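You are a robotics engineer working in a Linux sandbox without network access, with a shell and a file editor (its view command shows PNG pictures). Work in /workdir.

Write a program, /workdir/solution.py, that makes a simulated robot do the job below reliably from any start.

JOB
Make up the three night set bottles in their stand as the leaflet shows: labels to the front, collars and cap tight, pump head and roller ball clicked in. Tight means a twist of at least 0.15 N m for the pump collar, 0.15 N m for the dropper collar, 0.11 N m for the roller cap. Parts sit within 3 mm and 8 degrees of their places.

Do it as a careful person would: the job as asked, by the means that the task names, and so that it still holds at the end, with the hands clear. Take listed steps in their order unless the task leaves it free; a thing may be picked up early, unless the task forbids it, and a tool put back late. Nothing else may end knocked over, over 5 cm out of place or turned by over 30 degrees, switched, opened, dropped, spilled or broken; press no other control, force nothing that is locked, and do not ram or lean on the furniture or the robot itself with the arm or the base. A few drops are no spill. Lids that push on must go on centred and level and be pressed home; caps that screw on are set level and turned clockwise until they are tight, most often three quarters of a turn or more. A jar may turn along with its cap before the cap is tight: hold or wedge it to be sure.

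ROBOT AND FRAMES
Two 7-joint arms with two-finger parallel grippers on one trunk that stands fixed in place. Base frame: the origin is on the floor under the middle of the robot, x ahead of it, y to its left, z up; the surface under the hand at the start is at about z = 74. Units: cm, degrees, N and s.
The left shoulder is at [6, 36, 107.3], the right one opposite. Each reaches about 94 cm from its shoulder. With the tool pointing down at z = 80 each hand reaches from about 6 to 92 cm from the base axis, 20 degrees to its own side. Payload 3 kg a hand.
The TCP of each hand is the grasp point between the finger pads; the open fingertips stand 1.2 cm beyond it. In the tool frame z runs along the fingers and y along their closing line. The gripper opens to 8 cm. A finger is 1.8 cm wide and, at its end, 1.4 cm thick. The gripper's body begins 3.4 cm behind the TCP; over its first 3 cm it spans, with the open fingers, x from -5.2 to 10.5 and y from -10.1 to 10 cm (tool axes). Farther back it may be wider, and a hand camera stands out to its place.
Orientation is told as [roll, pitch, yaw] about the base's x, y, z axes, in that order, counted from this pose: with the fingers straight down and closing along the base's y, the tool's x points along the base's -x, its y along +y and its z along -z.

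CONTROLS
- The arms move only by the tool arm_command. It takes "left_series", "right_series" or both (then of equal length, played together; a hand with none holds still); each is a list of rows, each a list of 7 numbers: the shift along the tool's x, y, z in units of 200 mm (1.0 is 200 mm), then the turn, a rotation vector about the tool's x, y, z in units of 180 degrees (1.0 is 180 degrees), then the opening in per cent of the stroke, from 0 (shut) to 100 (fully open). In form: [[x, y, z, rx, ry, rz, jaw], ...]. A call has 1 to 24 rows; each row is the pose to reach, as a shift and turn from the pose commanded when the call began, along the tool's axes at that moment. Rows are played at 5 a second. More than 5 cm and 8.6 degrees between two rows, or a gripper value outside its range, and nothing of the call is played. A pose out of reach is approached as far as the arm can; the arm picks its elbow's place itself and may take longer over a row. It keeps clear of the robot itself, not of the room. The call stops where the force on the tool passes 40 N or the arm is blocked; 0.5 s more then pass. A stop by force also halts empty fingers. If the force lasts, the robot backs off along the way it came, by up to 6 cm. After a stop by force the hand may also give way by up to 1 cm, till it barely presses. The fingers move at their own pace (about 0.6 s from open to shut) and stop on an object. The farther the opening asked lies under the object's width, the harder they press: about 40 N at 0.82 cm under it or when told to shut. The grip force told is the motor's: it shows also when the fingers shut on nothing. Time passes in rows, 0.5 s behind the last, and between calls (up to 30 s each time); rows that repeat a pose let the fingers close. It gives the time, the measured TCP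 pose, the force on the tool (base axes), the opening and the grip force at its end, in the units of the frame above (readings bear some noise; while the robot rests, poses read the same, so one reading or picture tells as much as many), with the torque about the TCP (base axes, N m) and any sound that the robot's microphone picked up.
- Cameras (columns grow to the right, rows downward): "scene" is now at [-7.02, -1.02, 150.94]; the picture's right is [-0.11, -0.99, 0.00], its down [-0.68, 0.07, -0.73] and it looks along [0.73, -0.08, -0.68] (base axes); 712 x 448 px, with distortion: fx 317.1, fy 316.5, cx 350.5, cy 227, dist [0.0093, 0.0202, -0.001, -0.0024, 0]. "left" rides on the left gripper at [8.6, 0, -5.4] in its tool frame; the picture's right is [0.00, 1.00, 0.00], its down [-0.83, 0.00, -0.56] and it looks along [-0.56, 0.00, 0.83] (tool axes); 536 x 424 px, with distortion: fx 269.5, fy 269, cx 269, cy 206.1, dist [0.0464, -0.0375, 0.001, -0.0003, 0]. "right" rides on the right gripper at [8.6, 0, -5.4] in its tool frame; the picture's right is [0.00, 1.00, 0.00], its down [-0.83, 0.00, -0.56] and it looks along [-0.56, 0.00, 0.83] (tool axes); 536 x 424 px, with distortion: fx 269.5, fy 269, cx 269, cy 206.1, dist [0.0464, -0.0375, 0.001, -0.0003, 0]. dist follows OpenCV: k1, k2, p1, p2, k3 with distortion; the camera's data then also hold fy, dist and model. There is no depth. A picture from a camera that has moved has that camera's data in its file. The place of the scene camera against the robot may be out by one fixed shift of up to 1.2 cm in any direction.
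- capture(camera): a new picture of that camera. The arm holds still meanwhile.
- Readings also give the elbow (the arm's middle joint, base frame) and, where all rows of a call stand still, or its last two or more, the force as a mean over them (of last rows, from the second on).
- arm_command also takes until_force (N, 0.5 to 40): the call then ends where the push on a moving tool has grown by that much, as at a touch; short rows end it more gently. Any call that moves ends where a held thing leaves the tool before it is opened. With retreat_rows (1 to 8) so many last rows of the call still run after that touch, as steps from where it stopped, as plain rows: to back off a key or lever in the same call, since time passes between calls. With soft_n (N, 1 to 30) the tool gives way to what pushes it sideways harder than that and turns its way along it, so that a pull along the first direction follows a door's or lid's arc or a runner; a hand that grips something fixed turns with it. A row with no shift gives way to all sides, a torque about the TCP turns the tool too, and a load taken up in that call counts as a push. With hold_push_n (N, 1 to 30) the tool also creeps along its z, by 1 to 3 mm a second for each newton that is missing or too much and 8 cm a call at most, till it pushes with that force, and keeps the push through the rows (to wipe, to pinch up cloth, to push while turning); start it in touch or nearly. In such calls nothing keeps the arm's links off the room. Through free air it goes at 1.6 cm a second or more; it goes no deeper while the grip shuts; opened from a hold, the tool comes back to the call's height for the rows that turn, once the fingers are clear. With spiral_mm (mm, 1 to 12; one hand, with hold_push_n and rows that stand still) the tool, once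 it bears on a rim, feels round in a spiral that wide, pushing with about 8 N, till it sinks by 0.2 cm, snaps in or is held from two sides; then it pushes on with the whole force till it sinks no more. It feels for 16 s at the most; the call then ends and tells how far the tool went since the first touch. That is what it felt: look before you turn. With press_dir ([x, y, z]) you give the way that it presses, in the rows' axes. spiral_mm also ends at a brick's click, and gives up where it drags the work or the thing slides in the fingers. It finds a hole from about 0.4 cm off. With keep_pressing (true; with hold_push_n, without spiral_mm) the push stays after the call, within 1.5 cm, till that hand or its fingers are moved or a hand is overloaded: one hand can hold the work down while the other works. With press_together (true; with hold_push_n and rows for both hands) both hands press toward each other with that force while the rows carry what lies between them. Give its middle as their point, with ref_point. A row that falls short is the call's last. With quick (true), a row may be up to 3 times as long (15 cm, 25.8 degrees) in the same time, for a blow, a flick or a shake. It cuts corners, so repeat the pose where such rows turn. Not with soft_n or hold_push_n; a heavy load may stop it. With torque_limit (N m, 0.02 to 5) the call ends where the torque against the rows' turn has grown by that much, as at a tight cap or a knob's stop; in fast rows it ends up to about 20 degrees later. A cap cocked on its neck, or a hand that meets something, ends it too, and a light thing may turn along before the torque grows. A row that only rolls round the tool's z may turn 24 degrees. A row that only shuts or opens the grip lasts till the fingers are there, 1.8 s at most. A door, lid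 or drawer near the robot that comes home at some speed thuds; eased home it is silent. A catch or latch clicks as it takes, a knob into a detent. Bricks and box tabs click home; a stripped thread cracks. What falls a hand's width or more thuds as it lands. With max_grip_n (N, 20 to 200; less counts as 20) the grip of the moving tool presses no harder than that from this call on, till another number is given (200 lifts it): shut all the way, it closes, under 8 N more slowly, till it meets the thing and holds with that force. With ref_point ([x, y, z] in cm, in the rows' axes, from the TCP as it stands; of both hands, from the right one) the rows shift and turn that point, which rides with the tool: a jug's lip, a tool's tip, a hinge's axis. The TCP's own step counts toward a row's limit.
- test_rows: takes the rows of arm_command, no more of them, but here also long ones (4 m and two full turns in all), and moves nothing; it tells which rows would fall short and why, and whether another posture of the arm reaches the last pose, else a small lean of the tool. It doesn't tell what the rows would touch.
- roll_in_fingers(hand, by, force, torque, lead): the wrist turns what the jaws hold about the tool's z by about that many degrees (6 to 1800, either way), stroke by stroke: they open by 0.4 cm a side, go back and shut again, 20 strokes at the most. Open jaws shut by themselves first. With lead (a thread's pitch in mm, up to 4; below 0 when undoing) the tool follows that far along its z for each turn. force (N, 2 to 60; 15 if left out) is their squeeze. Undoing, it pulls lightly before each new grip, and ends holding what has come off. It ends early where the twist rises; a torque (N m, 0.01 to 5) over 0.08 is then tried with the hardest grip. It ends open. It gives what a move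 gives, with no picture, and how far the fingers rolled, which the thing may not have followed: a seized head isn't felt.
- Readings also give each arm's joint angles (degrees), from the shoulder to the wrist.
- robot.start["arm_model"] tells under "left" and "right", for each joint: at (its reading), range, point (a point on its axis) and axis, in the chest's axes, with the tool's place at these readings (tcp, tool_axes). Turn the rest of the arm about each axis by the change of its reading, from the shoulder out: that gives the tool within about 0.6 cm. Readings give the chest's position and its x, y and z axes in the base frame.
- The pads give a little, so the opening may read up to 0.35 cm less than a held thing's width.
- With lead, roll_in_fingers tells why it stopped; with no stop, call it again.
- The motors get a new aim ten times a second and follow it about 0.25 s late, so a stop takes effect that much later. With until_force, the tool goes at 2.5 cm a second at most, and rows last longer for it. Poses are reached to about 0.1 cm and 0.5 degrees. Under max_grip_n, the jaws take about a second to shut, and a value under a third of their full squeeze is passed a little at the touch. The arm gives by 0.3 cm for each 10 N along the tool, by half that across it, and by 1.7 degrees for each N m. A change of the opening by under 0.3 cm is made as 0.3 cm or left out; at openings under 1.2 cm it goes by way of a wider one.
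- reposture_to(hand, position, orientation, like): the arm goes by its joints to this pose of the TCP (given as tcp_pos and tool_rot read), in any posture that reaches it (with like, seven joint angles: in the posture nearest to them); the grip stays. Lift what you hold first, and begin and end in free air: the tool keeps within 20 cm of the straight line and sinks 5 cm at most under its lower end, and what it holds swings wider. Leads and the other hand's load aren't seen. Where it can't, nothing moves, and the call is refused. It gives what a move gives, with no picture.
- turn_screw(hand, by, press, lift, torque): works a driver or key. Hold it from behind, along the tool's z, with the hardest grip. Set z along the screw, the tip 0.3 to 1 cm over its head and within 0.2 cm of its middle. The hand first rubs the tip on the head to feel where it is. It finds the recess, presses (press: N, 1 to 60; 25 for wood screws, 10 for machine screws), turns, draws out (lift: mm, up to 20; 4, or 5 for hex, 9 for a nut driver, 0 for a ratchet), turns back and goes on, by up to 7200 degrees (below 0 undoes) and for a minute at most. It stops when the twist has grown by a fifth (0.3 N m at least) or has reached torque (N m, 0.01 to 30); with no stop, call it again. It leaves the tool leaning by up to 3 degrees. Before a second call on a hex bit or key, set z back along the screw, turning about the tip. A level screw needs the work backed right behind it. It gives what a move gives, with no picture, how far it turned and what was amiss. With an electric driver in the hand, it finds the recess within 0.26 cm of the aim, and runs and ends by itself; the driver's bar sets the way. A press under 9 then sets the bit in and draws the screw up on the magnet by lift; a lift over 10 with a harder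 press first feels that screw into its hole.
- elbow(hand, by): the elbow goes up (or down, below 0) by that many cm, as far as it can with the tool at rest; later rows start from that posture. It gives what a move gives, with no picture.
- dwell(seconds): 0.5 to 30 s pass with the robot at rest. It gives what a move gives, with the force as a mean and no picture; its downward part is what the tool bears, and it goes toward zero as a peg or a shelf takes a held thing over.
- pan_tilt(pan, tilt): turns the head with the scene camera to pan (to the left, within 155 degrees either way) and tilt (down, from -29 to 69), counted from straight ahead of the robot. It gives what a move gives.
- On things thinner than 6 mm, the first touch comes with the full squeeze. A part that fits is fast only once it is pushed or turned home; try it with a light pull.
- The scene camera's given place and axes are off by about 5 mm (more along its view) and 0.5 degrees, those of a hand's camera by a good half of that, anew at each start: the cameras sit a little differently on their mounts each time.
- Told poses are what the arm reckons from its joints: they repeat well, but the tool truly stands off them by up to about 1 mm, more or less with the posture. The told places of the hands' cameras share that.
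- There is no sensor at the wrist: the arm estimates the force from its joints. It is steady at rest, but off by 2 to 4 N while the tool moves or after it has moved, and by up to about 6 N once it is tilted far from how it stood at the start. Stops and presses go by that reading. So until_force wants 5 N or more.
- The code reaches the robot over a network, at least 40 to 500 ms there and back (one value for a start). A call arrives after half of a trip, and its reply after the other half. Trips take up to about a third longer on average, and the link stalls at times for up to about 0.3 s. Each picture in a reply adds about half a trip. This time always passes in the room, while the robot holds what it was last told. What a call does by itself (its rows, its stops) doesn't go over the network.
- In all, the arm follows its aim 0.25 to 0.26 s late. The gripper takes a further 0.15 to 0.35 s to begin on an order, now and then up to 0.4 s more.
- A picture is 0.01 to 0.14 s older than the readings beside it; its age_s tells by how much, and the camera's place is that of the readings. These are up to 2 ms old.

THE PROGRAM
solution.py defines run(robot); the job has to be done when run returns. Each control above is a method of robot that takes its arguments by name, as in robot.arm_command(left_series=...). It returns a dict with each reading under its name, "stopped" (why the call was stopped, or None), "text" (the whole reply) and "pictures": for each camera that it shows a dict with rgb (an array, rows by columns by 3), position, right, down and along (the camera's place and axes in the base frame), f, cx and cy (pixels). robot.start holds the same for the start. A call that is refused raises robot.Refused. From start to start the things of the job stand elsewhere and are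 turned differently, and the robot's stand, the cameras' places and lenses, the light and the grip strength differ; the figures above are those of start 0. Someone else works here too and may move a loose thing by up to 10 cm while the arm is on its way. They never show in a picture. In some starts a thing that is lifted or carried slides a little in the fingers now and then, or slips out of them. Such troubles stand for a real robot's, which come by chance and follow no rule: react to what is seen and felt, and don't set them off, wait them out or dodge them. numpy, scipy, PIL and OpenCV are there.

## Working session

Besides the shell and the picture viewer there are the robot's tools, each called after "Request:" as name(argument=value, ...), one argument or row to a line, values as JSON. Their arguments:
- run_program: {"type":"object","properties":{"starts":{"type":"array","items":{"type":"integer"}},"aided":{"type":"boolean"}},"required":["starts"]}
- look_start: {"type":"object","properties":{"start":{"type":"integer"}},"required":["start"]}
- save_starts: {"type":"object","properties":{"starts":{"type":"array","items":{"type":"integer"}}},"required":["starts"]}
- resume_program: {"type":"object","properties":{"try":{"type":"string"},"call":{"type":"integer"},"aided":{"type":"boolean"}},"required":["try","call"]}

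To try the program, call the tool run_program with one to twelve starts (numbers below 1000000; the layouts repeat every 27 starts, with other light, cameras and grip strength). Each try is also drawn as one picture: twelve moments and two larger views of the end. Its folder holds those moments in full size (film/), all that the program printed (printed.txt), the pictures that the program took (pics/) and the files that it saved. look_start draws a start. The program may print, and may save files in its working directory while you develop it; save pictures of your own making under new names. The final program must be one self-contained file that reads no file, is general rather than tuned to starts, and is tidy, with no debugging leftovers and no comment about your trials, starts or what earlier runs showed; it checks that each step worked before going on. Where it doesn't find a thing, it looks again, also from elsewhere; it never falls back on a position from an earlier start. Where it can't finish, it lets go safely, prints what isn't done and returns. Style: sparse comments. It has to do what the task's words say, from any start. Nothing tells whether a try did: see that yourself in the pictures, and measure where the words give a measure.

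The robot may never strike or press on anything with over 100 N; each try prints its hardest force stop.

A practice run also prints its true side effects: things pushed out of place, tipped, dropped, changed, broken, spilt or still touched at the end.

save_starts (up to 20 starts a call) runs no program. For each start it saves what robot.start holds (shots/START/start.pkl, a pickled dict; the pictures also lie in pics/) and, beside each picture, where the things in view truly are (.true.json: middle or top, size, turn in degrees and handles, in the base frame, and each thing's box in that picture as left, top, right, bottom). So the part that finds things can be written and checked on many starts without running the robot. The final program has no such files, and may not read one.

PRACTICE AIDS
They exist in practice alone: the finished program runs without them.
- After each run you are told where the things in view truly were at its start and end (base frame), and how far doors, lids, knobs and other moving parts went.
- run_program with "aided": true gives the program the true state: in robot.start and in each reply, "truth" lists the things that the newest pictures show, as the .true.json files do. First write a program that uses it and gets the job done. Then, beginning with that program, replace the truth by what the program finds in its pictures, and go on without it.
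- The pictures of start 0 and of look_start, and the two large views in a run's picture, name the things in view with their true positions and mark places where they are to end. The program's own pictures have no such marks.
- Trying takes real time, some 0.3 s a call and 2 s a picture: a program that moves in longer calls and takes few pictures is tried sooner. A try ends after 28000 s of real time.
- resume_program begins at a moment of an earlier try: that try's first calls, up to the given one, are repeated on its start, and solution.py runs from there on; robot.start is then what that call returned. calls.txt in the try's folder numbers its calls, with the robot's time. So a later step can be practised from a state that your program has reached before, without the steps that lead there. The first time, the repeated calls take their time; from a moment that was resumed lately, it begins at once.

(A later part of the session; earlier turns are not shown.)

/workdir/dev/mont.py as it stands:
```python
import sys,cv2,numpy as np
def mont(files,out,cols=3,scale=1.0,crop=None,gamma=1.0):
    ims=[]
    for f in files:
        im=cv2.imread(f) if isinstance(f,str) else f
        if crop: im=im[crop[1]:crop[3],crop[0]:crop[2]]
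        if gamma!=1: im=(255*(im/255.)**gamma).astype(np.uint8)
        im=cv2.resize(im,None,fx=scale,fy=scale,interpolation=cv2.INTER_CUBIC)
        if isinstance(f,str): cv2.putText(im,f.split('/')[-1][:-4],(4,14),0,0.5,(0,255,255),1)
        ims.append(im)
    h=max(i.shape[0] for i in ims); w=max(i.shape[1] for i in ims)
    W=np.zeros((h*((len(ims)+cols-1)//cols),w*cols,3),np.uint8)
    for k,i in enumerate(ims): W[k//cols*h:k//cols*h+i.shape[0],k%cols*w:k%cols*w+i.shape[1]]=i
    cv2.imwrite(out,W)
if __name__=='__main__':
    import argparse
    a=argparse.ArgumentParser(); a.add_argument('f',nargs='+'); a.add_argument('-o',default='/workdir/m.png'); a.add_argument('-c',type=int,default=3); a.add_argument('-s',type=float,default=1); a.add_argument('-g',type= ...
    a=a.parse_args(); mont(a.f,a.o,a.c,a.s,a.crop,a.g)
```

```bash
cd /workdir/dev; cat arm.py; cat find.py; cat dbg.py; cat build.sh
```

```text
class Trouble(Exception):
    pass


class Slipped(Trouble):
    pass


def tool_axes(yaw=0.0, pitch=0.0):
    return about_z(yaw) @ turn([0, pitch, 0]) @ TOOL_DOWN


def rotvec(matrix):
    return Rotation.from_matrix(matrix).as_rotvec(degrees=True)


class Hold:
    """How a gripped thing sits in the tool's frame."""

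    def __init__(self, name, body, pos, axes):
        self.name, self.offset, self.axes = name, (body.pos - pos) @ axes, axes.T @ body.axes
        self.offset[1] *= name == "stand"

    def body(self, pos, axes):
        return Body(SHAPES[self.name], pos + axes @ self.offset, axes @ self.axes)

    def tool_pose(self, body):
        axes = body.axes @ self.axes.T
        return body.pos - axes @ self.offset, axes


class Arm:
    def __init__(self, robot, readings, side):
        self.robot, self.readings, self.side = robot, readings, side
        self.sign = 1 if side == "left" else -1
        self.opening, self.hold = 8.0, None
        self.mount, self.level = np.zeros(6), TABLE
        self.eye_in_tool = (readings["pictures"][side]["position"] - self.pos) @ self.axes
        model = readings["arm_model"][side]
        shoulder, elbow, wrist = np.array(model["point"])[[1, 3, 5]]
        self.shoulder = shoulder + readings["chest position"]
        self.span = np.linalg.norm(elbow - shoulder) + np.linalg.norm(wrist - elbow)
        hand, along = model["tcp"] - wrist, np.array(model["axis"][6])
        self.hand_length, self.hand_offset = abs(hand @ along), np.linalg.norm(np.cross(hand, along))

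    pos = property(lambda self: np.array(self.readings[self.side + "_tcp_pos"], float))
    force = property(lambda self: np.array(self.readings[self.side + "_ft_force"], float))
    twist = property(lambda self: self.readings[self.side + "_ft_torque"][2])
    gap = property(lambda self: self.readings[self.side + "_finger_gap"])
    yaw = property(lambda self: self.wrist_yaw(self.pos, self.axes))
    load = property(lambda self: self.hold.body(self.pos, self.axes))

    @property
    def axes(self):
        return Rotation.from_euler("xyz", self.readings[self.side + "_tool_rot"], degrees=True).as_matrix() @ TOOL_DOWN

    def middle_yaw(self, pos):
        return math.degrees(math.atan2(pos[1] - self.shoulder[1], pos[0] - self.shoulder[0])) - 45 * self.sign

    def wrist_yaw(self, pos, axes):
        """The tool's yaw, counted the way round that the wrist can get there."""
        middle = self.middle_yaw(pos)
        return middle + wrap(math.degrees(math.atan2(-axes[0, 1], axes[1, 1])) - middle)

    def can_turn_to(self, pos, axes):
        return abs(self.wrist_yaw(pos, axes) - self.middle_yaw(pos)) < 135

    def reach(self, pos, axes=TOOL_DOWN):
        """How much farther the arm could stretch at this pose."""
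        way = (pos - self.shoulder) @ axes - self.hand_length * UP
        return self.span - math.hypot(way[2], math.hypot(*way[:2]) - self.hand_offset)

    def drawn_in(self, pos, axes):
        return pos + unit((self.shoulder - pos) * (1, 1, 0)) * max(1.5 - self.reach(pos, axes), 0) * 1.1

    def call(self, control, **arguments):
        try:
            reply = getattr(self.robot, control)(**arguments)
        except self.robot.Refused as refusal:
            raise Trouble(f"a call was refused: {refusal}") from refusal
        self.readings.update(reply)
        if self.hold and self.gap < 0.3:
            name, self.hold = self.hold.name, None
            raise Slipped(f"the {name} slipped out of the fingers")
        return reply

    def play_rows(self, rows, **options):
        jaw = float(np.clip(self.opening / 0.08, 0, 100))
        return self.call("arm_command", **{self.side + "_series": [[*map(float, row), jaw] for row in rows]}, **options)

    def play(self, steps, **options):
        """Plays (shift, turn) steps given in base axes, counted from the pose last commanded."""
        axes = self.axes
        return self.play_rows([np.r_[shift @ axes / 20, spin @ axes / 180] for shift, spin in steps], **options)

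    def stay(self, rows=2, **options):
        return self.play_rows(np.zeros((rows, 6)), **options)

    def roll(self, angle, step):
        """Turns about the tool's own axis; clockwise from above where the angle is positive."""
        n = math.ceil(abs(angle) / step + 0.01)
        return self.play_rows([(0, 0, 0, 0, 0, angle * (i + 1) / n / 180) for i in range(n)])

    def shift(self, shift, step=1.0, **options):
        n = int(np.clip(math.ceil(np.linalg.norm(shift) / step), 1, 24))
        return self.play([(shift * (i + 1) / n, np.zeros(3)) for i in range(n)], **options)

    def move(self, pos, axes=None, step=4.0, **options):
        axes = self.axes if axes is None else axes
        shift, spin = pos - self.pos, rotvec(axes @ self.axes.T)
        swing = self.wrist_yaw(pos, axes) - self.yaw
        n = math.ceil(max(np.linalg.norm(shift) / step, max(np.linalg.norm(spin), abs(swing)) / 7.5) * 1.3 + 0.01)
        if n > 24:
            self.move(self.pos + shift / 2, about_z(swing / 2) @ self.axes, step, **options)
            return self.move(pos, axes, step, **options)
        t = np.arange(1, n + 1) / n
        t = t - 0.3 * np.sin(2 * np.pi * t) / (2 * np.pi)
        reply = self.play([(shift * k, spin * k) for k in t], **options)
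        if reply["stopped"]:
            self.stay(3)
            raise Trouble(f"the {self.side} arm was stopped: {reply['stopped']}")

    def settle(self, pos, axes, point=np.zeros(3), within=0.03):
        """Hops till a point of the tool stands where the pose wants it; the arm ignores smaller steps."""
        goal = pos + axes @ point
        for attempt in range(8):
            miss, spin = goal - self.pos - self.axes @ point, rotvec(axes @ self.axes.T)
            if np.linalg.norm(miss) > 1.5 or np.linalg.norm(spin) > 5:
                raise Trouble(f"the {self.side} arm doesn't get to its place")
            askew = np.linalg.norm(spin) > 0.5 and attempt < 3
            if np.linalg.norm(miss[:2]) < within + 0.004 * attempt and abs(miss[2]) < 0.12 and not askew:
                break
            spin = spin * askew
            shift = miss * (0.7 if np.linalg.norm(miss) < 0.15 else 1) - np.cross(np.radians(spin), self.axes @ point)
            self.play([(shift + 0.25 * UP, spin + UP * askew), (shift, spin)])

    def touch_down(self, z, force=6):
        """Lowers the tool to a little under z, or till it bears on something."""
        if self.pos[2] - z > 2 and self.shift(UP * (z + 1.2 - self.pos[2]), 0.3, until_force=force)["stopped"]:
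            self.shift(0.2 * UP)
        for _ in range(4):
            if self.pos[2] < z - 0.25 or self.shift(UP * max(z - 0.5 - self.pos[2], -2.4), 0.1, until_force=force)["stopped"]:
                break

    def ease(self):
        """Takes back a push that is left on the tool."""
        if self.force[2] > 6:
            self.shift(UP * (self.force[2] - 3) / 18, 0.3)

    def open(self, gap):
        self.opening, self.hold = min(gap, 8.0), None
        self.stay(3)

    def grip(self, force):
        self.opening = 0.0
        self.stay(4, max_grip_n=force)

    def fingers(self, shape):
        return [Body(SHAPES[shape], self.pos + self.axes[:, 1] * k * self.gap / 2, self.axes * (1, k, 1)) for k in (1, -1)]

    def look(self):
        picture = self.call("capture", camera=self.side)["pictures"][self.side]
        blockers = self.fingers("finger") + ([self.load] if self.hold else [])
        view = View(dict(picture, position=self.pos + self.axes @ self.eye_in_tool), self.mount, blockers)
        view.pads = self.fingers("pad")
        return view

    def pose_to_see(self, point, distance, yaw, pitch=0.0):
        axes = tool_axes(yaw, pitch)
        return self.drawn_in(point - axes @ (np.array([-0.45, 0, 0.893]) * distance + self.eye_in_tool), axes), axes


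def box_distance(points, boxes):
    return np.linalg.norm(np.maximum(np.maximum(boxes[:, :1] - points, points - boxes[:, 1:]), 0), axis=2).min(0)


class Obstacles:
    def __init__(self, bodies, floor):
        self.points = np.vstack([body.world(body.shape.points) for body in bodies] + [np.zeros(3)])
        self.radii = np.abs(np.concatenate([body.shape.radii for body in bodies] + [[0]]))
        self.floor = floor

    def room(self, pos, axes, gap, hold=None):
        """The least distance from the hand, and from what it holds, to these things; at most 3 cm."""
        near = np.linalg.norm(self.points[:, :2] - pos[:2], axis=1) < 19
        points, radii = self.points[near], self.radii[near]
        fingers = FINGER_BOXES + (0, gap / 2, 0)
        fingers[0, 1, 2] = 1.2
        boxes, local = np.vstack([fingers, PALM_BOXES]), (points - pos) @ axes
        local[:, 1] = np.abs(local[:, 1])
        distance = box_distance(local, boxes)
        if hold:
            body = hold.body(pos, axes)
            distance = np.minimum(distance, box_distance((points - body.pos) @ body.axes, body.shape.bounds()[None]))
        lowest = pos[2] + (boxes * axes[2]).min(1).sum(1).min()
        return min(np.min(distance - radii, initial=3.0), 10 * (lowest - self.floor))


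def likely_places(shape, views, centre, radius, step, yaws, count):
    """The best few upright poses by paint alone, within radius of centre and at its height."""
    shifts = grid((radius, radius, 0), step)
    shifts = shifts[np.linalg.norm(shifts, axis=1) <= radius]
    scores = np.array([np.mean([view.paint_score(Body(shape, centre, about_z(yaw)), shifts) for view in views], 0) for yaw in yaws])
    best, places = scores.max(0), []
    for _ in range(count):
        k = best.argmax()
        if best[k] < 0.15:
            break
        places.append(Body(shape, centre + shifts[k], about_z(yaws[scores[:, k].argmax()])))
        best[np.linalg.norm(shifts - shifts[k], axis=1) < max(1.2, 8 * step - 2)] = 0
    return places


def likeness(body, views, others=()):
    """How well both the paint and the edges of a body match the views, from 0 to about 0.7."""
    here = np.zeros((1, 3))
    paint = np.mean([view.paint_score(body, here) for view in views])
    return float(max(paint, 0) * scores_at([(view, body) for view in views], here, 1.0, others)[0])


def turn_label_right(name, body, views):
    """Takes as a bottle's front the side whose middle is whiter than its foot; a side not seen counts as unsure."""
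    _, half, *_, (width, foot, top) = BOTTLES[name]
    patches = [[(x * width, -half, z) for x in (-0.7, 0, 0.7) for z in np.linspace(low, high, 6)]
               for low, high in ((foot + 0.2, foot + 1.4), (foot - 0.9, foot - 0.35))]
    sides = [Body(body.shape, body.pos, body.axes @ about_z(90 * k)) for k in range(4)]
    evidence = []
    for side in sides:
        points, total, weight = side.world(patches), 0.0, 0.03
        for view in views:
            pixels = view.project(points)
            if view.inside(pixels).all():
                facing = max(-unit(view.eye - points[0].mean(0)) @ side.axes[:, 1] - 0.1, 0)
                label, below = np.log(view.sample(view.tone, pixels).min(2)).mean(1)
                total, weight = total + facing * (label - below - 0.09), weight + facing
        evidence.append(total / weight)
    body.axes = sides[int(np.argmax(evidence))].axes


def holder_of(name, body):
    return [Body(SHAPES[name + " holder"], body.pos, np.eye(3))] if name in HOLDERS else []


def refine(name, body, views, span=0.6, others=()):
    """Sets an upright body onto the edges nearby; returns the share of its edges that match."""
    others = [*others, *holder_of(name, body)]
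    snap(body, views, (span, span, 0), span / 6, spins(0, 1) if name in ROUND else spins(9 * span, 3 * span), others)
    return fit(body, views, (0.3, 0.3, 0.05), 0, 0 if name in ROUND else 3, others)


def locate(name, views, centre, radius, floor, taken=()):
    """The upright thing that matches best within radius of centre, off the places taken, and its likeness."""
    shape, best = SHAPES[name], (None, 0.0)
    big = name in ("stand", "tray")
    rise = HOLDERS[name][0] - TRAY_FLOOR if name in HOLDERS else 0
    yaws = np.arange(0, 180, 5) if big else np.arange(0, 360, 30) if name == "pump head" else [0]
    middle = np.r_[centre[:2], floor(centre) + rise]
    for body in likely_places(shape, views, middle, radius, 0.6 if big else 0.3, yaws, 1 if big else 5):
        if any(np.linalg.norm(body.pos[:2] - place[:2]) < 1.9 for place in taken):
            continue
        body.pos[2] = floor(body.pos) + rise
        if name in BOTTLES:
            snap(body, views, (0.6, 0.6, 0), 0.2, spins(45, 6))
            turn_label_right(name, body, views)
        if name == "pump head":
            snap(body, views, (0.45, 0.45, 0), 0.15, spins(30, 6))
        for trial in [body] + [Body(shape, body.pos, about_z(body.yaw + 180))] * (name == "stand"):
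            refine(name, trial, views, 1.2 if big else 0.6)
            score = likeness(trial, views, holder_of(name, trial))
            if score > best[1]:
                best = trial, score
    return best


import pickle as _pk
np.set_printoptions(suppress=True, linewidth=200, precision=3)
_LOG = open("log.txt", "w")
_N = [0]
_TR = {}
NAMES={'bottle stand':'stand','dropper pipette':'pipette'}
def log(*a):
    print(f"[{_N[0]}]", *a, file=_LOG, flush=True)
_call = Arm.call
def _dcall(self, control, **k):
    r = _call(self, control, **k); _N[0] += 1
    t = r.get("truth")
    if t:
        for x in (t if isinstance(t, list) else t["things"]): _TR[NAMES.get(x["name"], x["name"])] = x
    opts = {a: b for a, b in k.items() if not a.endswith("_series")}
    extra = [l for l in r["text"].split("\n") if not l.startswith(("t:", "left_", "right_", "chest", "head pan", "left joints", "right joints", "pictures"))]
    if control != "capture":
        log(f"  {r['t']:.0f}s {self.side[0]} {control[:4]}{len(k.get(self.side + '_series', []))} {opts or ''} p{self.pos} r{r[self.side + '_tool_rot']} F{r[self.side + '_ft_force']} Tz{r[self.side + '_ft_torque'][2]} g{self.gap}/{r[self.side + '_grasp_force']}", *extra)
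    else:
        p = r["pictures"][k["camera"]]
        _pk.dump((dict(p, rgb=cv2.imencode(".png", p["rgb"])[1]), {a: b for a, b in self.readings.items() if a not in ("pictures", "text", "arm_model")}, self.side, self.mount, self.eye_in_tool), open(f"v{_N[0]:04d}.pkl", "wb"))
        log("  capture", k["camera"])
    return r
Arm.call = _dcall
def truth_body(name):
    t = _TR[name]; p = np.array(t["centre"], float); p[2] = t["foot_top_z"][0]; R = about_z(t["yaw"])
    if name == "pump head": p += R @ [0, .75, 0]
    p[2] += {"pump stem": 7.8, "pipette": 6.0, "roller ball": .8}.get(name, 0)
    return Body(SHAPES[name], p, R)
def seed_truth(robot):
    t = robot.start.get("truth") or []
    for x in (t if isinstance(t, list) else t["things"]): _TR[NAMES.get(x["name"], x["name"])] = x
def guard(f):
    def run(robot):
        try: f(robot)
        except Exception as e:
            import traceback; log(traceback.format_exc()); print("CRASH", repr(e)[:200])
    return run
#!/bin/bash
cd /workdir/dev; cat "$@" > ../solution.py; python3 -m py_compile ../solution.py
```

```bash
cd /workdir/dev; cat exp8.py; echo ------; cat head6.py; echo -----; cat off.py; cat lv.py; cat fl.sh
```

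```text
@guard
def run(robot):
    seed_truth(robot)
    readings = dict(robot.start)
    L, R = Arm(robot, readings, "left"), Arm(robot, readings, "right")
    def home(a):
        a.move([*a.pos[:2], max(a.pos[2], 97)]); a.opening = 8; a.move([46, 46 * a.sign, 102], tool_axes())
    home(L); home(R)
    L.call("capture", camera="scene")
    for a in (R, L):
        s = truth_body("stand"); top = s.world((0, 0, STAND_TOP))
        t = _TR.get(a.side + " serum tray")
        c = np.r_[t["centre"][:2], 75] if t else top + [0, 27 * a.sign, -2]
        v = a.look_at(c - [0, 5 * a.sign, 0], 34); calibrate_on_pads(a, v)
        a.look_at(c, 28, 50 * a.sign)
        a.look_at(c, 28, -50 * a.sign)
        v = a.look_at(top, 26); snap(s, [v], (1, 1, 0), .1, spins(2, 1))
        vs = [v, a.look_at(top, 20, -75 * a.sign), a.look_at(top, 20, 40 * a.sign, -15)]
        sh = calibrate_on_stand(a, vs, s); log("CALIB", a.side, a.mount, sh, s.pos, s.yaw)
        home(a)
------
TR0 = {'stand': {'name': 'bottle stand', 'centre': [72.9, 4.2, 75.4], 'size': [20.0, 7.6, 2.8], 'yaw': -94.0, 'tilt': 0, 'foot_top_z': [74.0, 76.8], 'box': [18, 232, 171, 285]}, 'lotion bottle': {'name': 'lotion bottle', 'centre': [76.0, 34.5, 79.4], 'size': [3.8, 3.8, 10.0], 'yaw': -76.0, 'tilt': 0, 'foot_top_z': [74.4, 84.4], 'box': [279, 258, 311, 326]}, 'serum bottle': {'name': 'serum bottle', 'centre': [77.2, -14.7, 78.4], 'size': [3.2, 3.2, 8.0], 'yaw': -104.0, 'tilt': 0, 'foot_top_z': [74.4, 82.4], 'box': [-22, 265, 14, 314]}, 'eye gel bottle': {'name': 'eye gel bottle', 'centre': [76.0, 24.0, 78.0], 'size': [2.6, 2.6, 7.2], 'yaw': -102.0, 'tilt': 0, 'foot_top_z': [74.4, 81.6], 'box': [216, 262, 238, 307]}, 'pump stem': {'name': 'pump stem', 'centre': [76.5, 41.0, 79.8], 'size': [2.3, 2.3, 10.4], 'yaw': -90.0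, 'tilt': 0, 'foot_top_z': [74.6, 85.0], 'box': [333, 306, 349, 329]}, 'pipette': {'name': 'dropper pipette', 'centre': [79.5, -31.5, 79.2], 'size': [1.7, 1.7, 9.2], 'yaw': -84.0, 'tilt': 0, 'foot_top_z': [74.6, 83.8]}, 'pump collar': {'name': 'pump collar', 'centre': [69.0, 37.0, 75.3], 'size': [3.2, 3.2, 1.8], 'yaw': -90.0, 'tilt': 0, 'foot_top_z': [74.4, 76.2], 'box': [299, 227, 322, 250]}, 'pump head': {'name': 'pump head', 'centre': [69.2, 27.8, 75.3], 'size': [1.8, 3.3, 1.8], 'yaw': -20.0, 'tilt': 0, 'foot_top_z': [74.4, 76.2], 'box': [239, 233, 260, 249]}, 'dropper collar': {'name': 'dropper collar', 'centre': [70.6, -18.9, 75.3], 'size': [2.6, 2.6, 1.8], 'yaw': -84.0, 'tilt': 0, 'foot_top_z': [74.4, 76.2]}, 'roller ball': {'name': 'roller ball', 'centre': [72.6, -32.3, 75.7], 'size': [1.5, 1.5, 2.2], 'yaw': -84.0, 'tilt': 0, 'foot_top_z': [74.6, 76.8]}, 'roller cap': {'name': 'roller cap', 'centre': [75.2, -24.5, 76.0], 'size': [2.4, 2.4, 3.2], 'yaw': -84.0, 'tilt': 0, 'foot_top_z': [74.4, 77.6]}, 'left serum tray': {'name': 'left serum tray', 'centre': [73.0, 31.5, 78.2], 'size': [27.0, 16.0, 8.4], 'yaw': -90.0, 'tilt': 0, 'foot_top_z': [74.0, 82.4], 'box': [181, 213, 368, 310]}, 'right serum tray': {'name': 'right serum tray', 'centre': [75.0, -22.5, 77.3], 'size': [27.0, 16.0, 6.6], 'yaw': -84.0, 'tilt': 0, 'foot_top_z': [74.0, 80.6], 'box': [-23, 219, 48, 298]}}
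EYES = np.array([8.61, -0.00999999999999801, -5.349999999999994]), np.array([8.629999999999995, 0.14000000000000057, -5.430000000000007])


@guard
def run(robot):
    seed_truth(robot)
    readings = dict(robot.start)
    L, R = Arm(robot, readings, "left"), Arm(robot, readings, "right")
    def home(a):
        a.move([*a.pos[:2], max(a.pos[2], 97)]); a.opening = 8; a.move([50, 42 * a.sign, 102], tool_axes())
    _TR.update(TR0); seed_truth(robot)
    R.mount = np.array([-0.238, -0.24, 0.147, -0.035, -0.379, 0.246]); L.mount = np.array([0.023, 0.031, -0.457, 0.149, 0.103, -0.105])
    L.eye_in_tool, R.eye_in_tool = EYES
    stand = {R: Body(SHAPES["stand"], [72.921, 4.227, 73.98], about_z(-94.236)), L: Body(SHAPES["stand"], [72.92, 4.178, 74.012], about_z(-94.346))}
    level = {R: -.02, L: .012}
    placed = {n: Body(SHAPES[n], stand[L].world((v[0], 0, .8)), stand[L].axes) for n, v in BOTTLES.items()}
    def T(*names):
        for n in names: t = _TR[n]; log("TRUE", n, t["centre"], t["foot_top_z"], t["yaw"], t.get("tilt"), {k: v for k, v in t.items() if k not in ("name", "centre", "size", "foot_top_z", "yaw", "tilt", "box")})

    def views(a, c, yaw, floor):
        d = max(16, (floor - c[2] + 5.4) / .893)
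        a.move([*a.pos[:2], max(a.pos[2], 95)])
        return [a.look_at(c, d, yaw + (60 if yaw < -5 else -60)), a.look_at(c, d, yaw)]

    def pick(a, name, height, yaw, width, force, rnd=True):
        b = truth_body(name); b.pos[2] += level[a]
        a.opening = 8
        others = []
        if name in ("pump stem", "pipette", "roller ball"):
            t = Shape(); t.rods.append((0, 0, {"pump stem": .95, "pipette": .8, "roller ball": .95}[name], -9, -.02)); others = [Body(t, b.pos, np.eye(3))]
        vs = views(a, b.world((0, 0, height)), yaw, 89.5)
        p0 = b.pos.copy()
        snap(b, vs, (.5, .5, 0), .05, others=others)
        sh = fit(b, vs, (.3, .3, .05), 0, 0 if rnd else 3, others, reaches=(3, 2, 2, 1.5))
        log("PICK", name, "share", sh, b.pos, "d", b.pos - p0, b.yaw)
        axes = tool_axes(yaw if rnd else yaw + wrap(b.yaw - _TR[name]["yaw"])); p = b.world((0, 0, height))
        a.opening = width + 1.4
        a.move([p[0], p[1], a.pos[2]], axes); a.move(p + UP * .3, axes, 2.5); a.settle(p, axes, within=.06)
        a.grip(force)
        hp, ha = (b.pos - a.pos) @ a.axes, a.axes.T @ b.axes
        log("grasp", hp); hp[1] = 0
        a.shift([0, 0, 2], .5); a.move([*p[:2], 97], step=3)
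        return name, hp, ha

    def world(a, held):
        return Body(SHAPES[held[0]], a.pos + a.axes @ held[1], a.axes @ held[2])

    def in_hand(a, held, v):
        name, hp, ha = held
        h = world(a, held); pivot = -hp @ ha
        sc = snap(h, [v], (.12, 0, (-.3, 1.5)), .06, [(0, k, 0) for k in (-6, -3, 0, 3, 6)], frame=a.axes, pivot=pivot)
        sh = fit(h, [v], (.1, .03, .2), (.3, 3), .3, frame=a.axes, pivot=pivot, reaches=(3, 2, 2, 1.5))
        hp2, ha2 = (h.pos - a.pos) @ a.axes, a.axes.T @ h.axes
        d = a.axes.T @ (h.world(pivot) - a.pos)
        log("HELD", name, "moved", d, rotvec(ha2 @ ha.T).round(1), "score", round(sc, 2), round(sh, 2), "gap", a.gap)
        return (name, hp2, ha2) if abs(d[2]) > .3 else held

    def hover(a, held, pos, yaw, lead, lift=.25):
        def goal():
            w = world(a, held)
            A = about_z(yaw) @ about_z(-w.yaw) @ w.axes
            A = about_z(yaw) @ held[2].T
            return pos - A @ (held[1] + held[2] @ lead), A
        P, A = goal()
        a.move([P[0], P[1], max(a.pos[2], P[2] + 3)], A, 3); a.move(P + UP * 2.5, A, 2)
        held = in_hand(a, held, a.look())
        P, A = goal(); P = P + UP * lift
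        a.move(P + UP * .25, A, 1); a.settle(P, A, held[1] + held[2] @ lead)
        log("hover miss", world(a, held).world(lead) - pos)
        return held

    def measure(a, name, yaw, floor=93):
        b = placed[name]; s = stand[a]; H = BOTTLES[name][5]
        a.opening = 8
        vs = views(a, b.world((0, 0, H - 1)), yaw, floor)
        b.pos = s.world((BOTTLES[name][0], 0, POCKET_FLOOR)); b.axes = s.axes.copy()
        sh = fit(b, vs, (.05, .05, .1), 1, 1, [s] + list(placed.values()), reaches=(4, 3, 2, 2, 1.5))
        log("BOTTLE", name, (b.pos - s.pos) @ s.axes, "mouth", (b.world((0, 0, H)) - s.pos) @ s.axes, sh); T(name)
        return b.world((0, 0, H))

    def down(a, held, goal_z, push=8, spiral=3):
        left = lambda: world(a, held).pos[2] - goal_z
        if left() > 2.5: a.shift([0, 0, 1.5 - left()], .3, until_force=6)
        r = a.shift([0, 0, -min(left() + .4, 2.4)], .1, until_force=6); log("DOWN", held[0], "left", round(left(), 2))
        if not r["stopped"]: r = a.shift([0, 0, -max(left(), 0) - .4], .1, until_force=6); log("DOWN", held[0], "left", round(left(), 2))
        if left() > .25:
            a.look(); T(held[0])
            a.stay(2, hold_push_n=push, spiral_mm=spiral); log("SPIRAL", held[0], "left", round(left(), 2))
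            r = a.shift([0, 0, -min(max(left(), 0) + .4, 2.4)], .1, until_force=6); log("DOWN", held[0], "left", round(left(), 2))
        a.look(); T(held[0])

    def leave(a, name, width):
        a.open(width + .8); a.shift([0, 0, 4], 1); a.look(); T(name)

    def put_bottle(a, name, yaw_off, depth):
        at, half, sh, neck, bore, H, _ = BOTTLES[name]
        held = pick(a, name, sh - depth, _TR[name]["yaw"] + 90 + yaw_off, 2 * half, 30, False)
        s = stand[a]
        held = hover(a, held, s.world((at, 0, STAND_TOP)), s.yaw, np.zeros(3))
        down(a, held, s.pos[2] + POCKET_FLOOR); leave(a, name, 2 * half)
        placed[name] = world(a, held)

    def insert(a, name, mouth, height, width, lead, yaw, goal, force=20, pickyaw=0, **k):
        for _ in range(3):
            try: held = pick(a, name, height, pickyaw, width, force, name != "pump head"); break
            except Trouble as e: log("SLIP", e); a.open(8); a.look(); T(name)
        w = world(a, held)
        held = hover(a, held, mouth, w.yaw + yaw - a.yaw if name != "pump head" else yaw, np.array([0, 0, -lead]))
        down(a, held, goal, **k)
        return held

    def roll(a, name, by, torque, n=3):
        for i in range(n):
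            r = a.call("roll_in_fingers", hand=a.side, by=by, force=15, torque=torque, lead=3); a.opening = a.gap; a.look(); T(name)
            if "stopped:" in r["text"]: break


    a = L
    C = np.array([73.42, 10.57, 86.2]); D = np.array([-.17, .05, -1]); Y = 75
    a.opening = 0
    def TT():
        a.look(); log("TRUE", *[f"{n[:8]} {_TR[n]['centre']} {_TR[n]['foot_top_z']} y{_TR[n]['yaw']} t{_TR[n]['tilt']} |" for n in ("pump collar", "pump stem", "lotion bottle")])
    def regrip():
        a.open(4.4); a.move(C + UP * .3, tool_axes(Y), 1); a.settle(C, tool_axes(Y), within=.06); a.grip(60)
    def check(tag):
        a.move([*C[:2], a.pos[2] + .6], tool_axes(a.yaw), .3); a.look()
        up = _TR["lotion bottle"]["foot_top_z"][0] > 74.95
        log("RESULT", tag, "ENGAGED" if up else "free", _TR["pump stem"]["foot_top_z"], _TR["pump collar"]["foot_top_z"])
        a.shift([0, 0, -.6], .3)
        return up
-----
# offline loader of program parts
import pickle,glob,os,sys,time
exec(''.join(open('/workdir/dev/'+f).read() for f in PARTS))
from lv import loadv
from mont import mont
np.set_printoptions(suppress=True,linewidth=200,precision=3)
class FakeArm(Arm):
    def __init__(s,st,side,mount=None,eye=(8.6,0,-5.4)): s.readings=st; s.side=side; s.sign=1 if side=='left' else -1; s.mount=np.zeros(6) if mount is None else mount; s.eye_in_tool=np.array(eye)
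    def call(s,c,**k): return {'pictures':{s.side:s.pic}}
def getview(run,n,mount=None):
    run=glob.glob('/workdir/runs/'+run+'*')[0]
    p,st,side,m,eye=loadv(run,n); a=FakeArm(st,side,m if mount is None else mount,eye); a.pic=p; v=a.look(); v.arm=a; return v
def oldview(f,side,mount=None):
    p,tr,st=pickle.load(open(f,'rb')); st['truth']=tr; a=FakeArm(st,side,mount); a.pic=p; v=a.look(); v.arm=a; return v
NAMES={'bottle stand':'stand','dropper pipette':'pipette'}
def truths(st):
    t=st['truth']; out={}
    for x in (t if isinstance(t,list) else t['things']):
        n=NAMES.get(x['name'],x['name']); p=np.array(x['centre'],float); p[2]=x['foot_top_z'][0]; R=about_z(x['yaw'])
        if n=='pump head': p+=R@[0,.75,0]
        p[2]+={'pump stem':7.8,'pipette':6.0,'roller ball':.8}.get(n,0); out[n]=Body(SHAPES.get(n),p,R)
    return out
def draw(view,bodies,others=(),scale=3,crop=None,gamma=.7):
    im=(255*(view.rgb[...,::-1]/255.)**gamma).astype(np.uint8)
    im=cv2.resize(im,None,fx=scale,fy=scale,interpolation=cv2.INTER_CUBIC); allp=[np.zeros((0,2))]
    for b in bodies:
        i,px,n=view.edges_of(b,others); allp.append(px)
        for q in px: cv2.circle(im,tuple(np.round(((q+.5)*scale-.5)*8).astype(int)),6,(0,255,255),-1,cv2.LINE_AA,3)
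    if crop:
        a=np.vstack(allp); c=(a.min(0)+a.max(0))/2 if len(a) else view.size/2
        x,y=np.clip(c-np.array(crop)/2,0,view.size-crop).astype(int)
        im=im[y*scale:(y+crop[1])*scale,x*scale:(x+crop[0])*scale]
    return cv2.rotate(im,cv2.ROTATE_180)
import sys,pickle,glob,numpy as np,cv2
from mont import mont
def loadv(run,n):
    p,st,side,mount,eye=pickle.load(open(f'{run}/v{n:04d}.pkl','rb')); p['rgb']=cv2.imdecode(p['rgb'],1); return p,st,side,mount,eye
if __name__=='__main__':
    import argparse
    a=argparse.ArgumentParser(); a.add_argument('run'); a.add_argument('n',nargs='+',type=int); a.add_argument('-c',type=int,default=4); a.add_argument('-s',type=float,default=1.5); a.add_argument('-g',type=float,default=.65); a.add_argument('--crop',type=int,nargs=4,default=[130,40,410,330]); a.add_argument('-o',default='/workdir/m.png')
    a=a.parse_args(); run=glob.glob('/workdir/runs/'+a.run+'*')[0]; ims=[]
    for n in a.n:
        im=cv2.rotate(loadv(run,n)[0]['rgb'][...,::-1],cv2.ROTATE_180)[a.crop[1]:a.crop[3],a.crop[0]:a.crop[2]].copy(); cv2.putText(im,str(n),(3,12),0,.4,(0,255,255)); ims.append(im)
    mont(ims,a.o,a.c,a.s,gamma=a.g)
#!/bin/bash
cat /workdir/runs/$1*/log.txt | sed -E 's/stops so far: ([0-9]+), the hardest at ([0-9]+) N/S\1:\2/; s/ +/ /g; s/; the commanded pose.*//; s/ \{\}$//; s/\((left|right) hand\)//; s/the force on the tool changed by as much as was asked/F/' | grep -v "capture" | cut -c1-${2:-200}
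```

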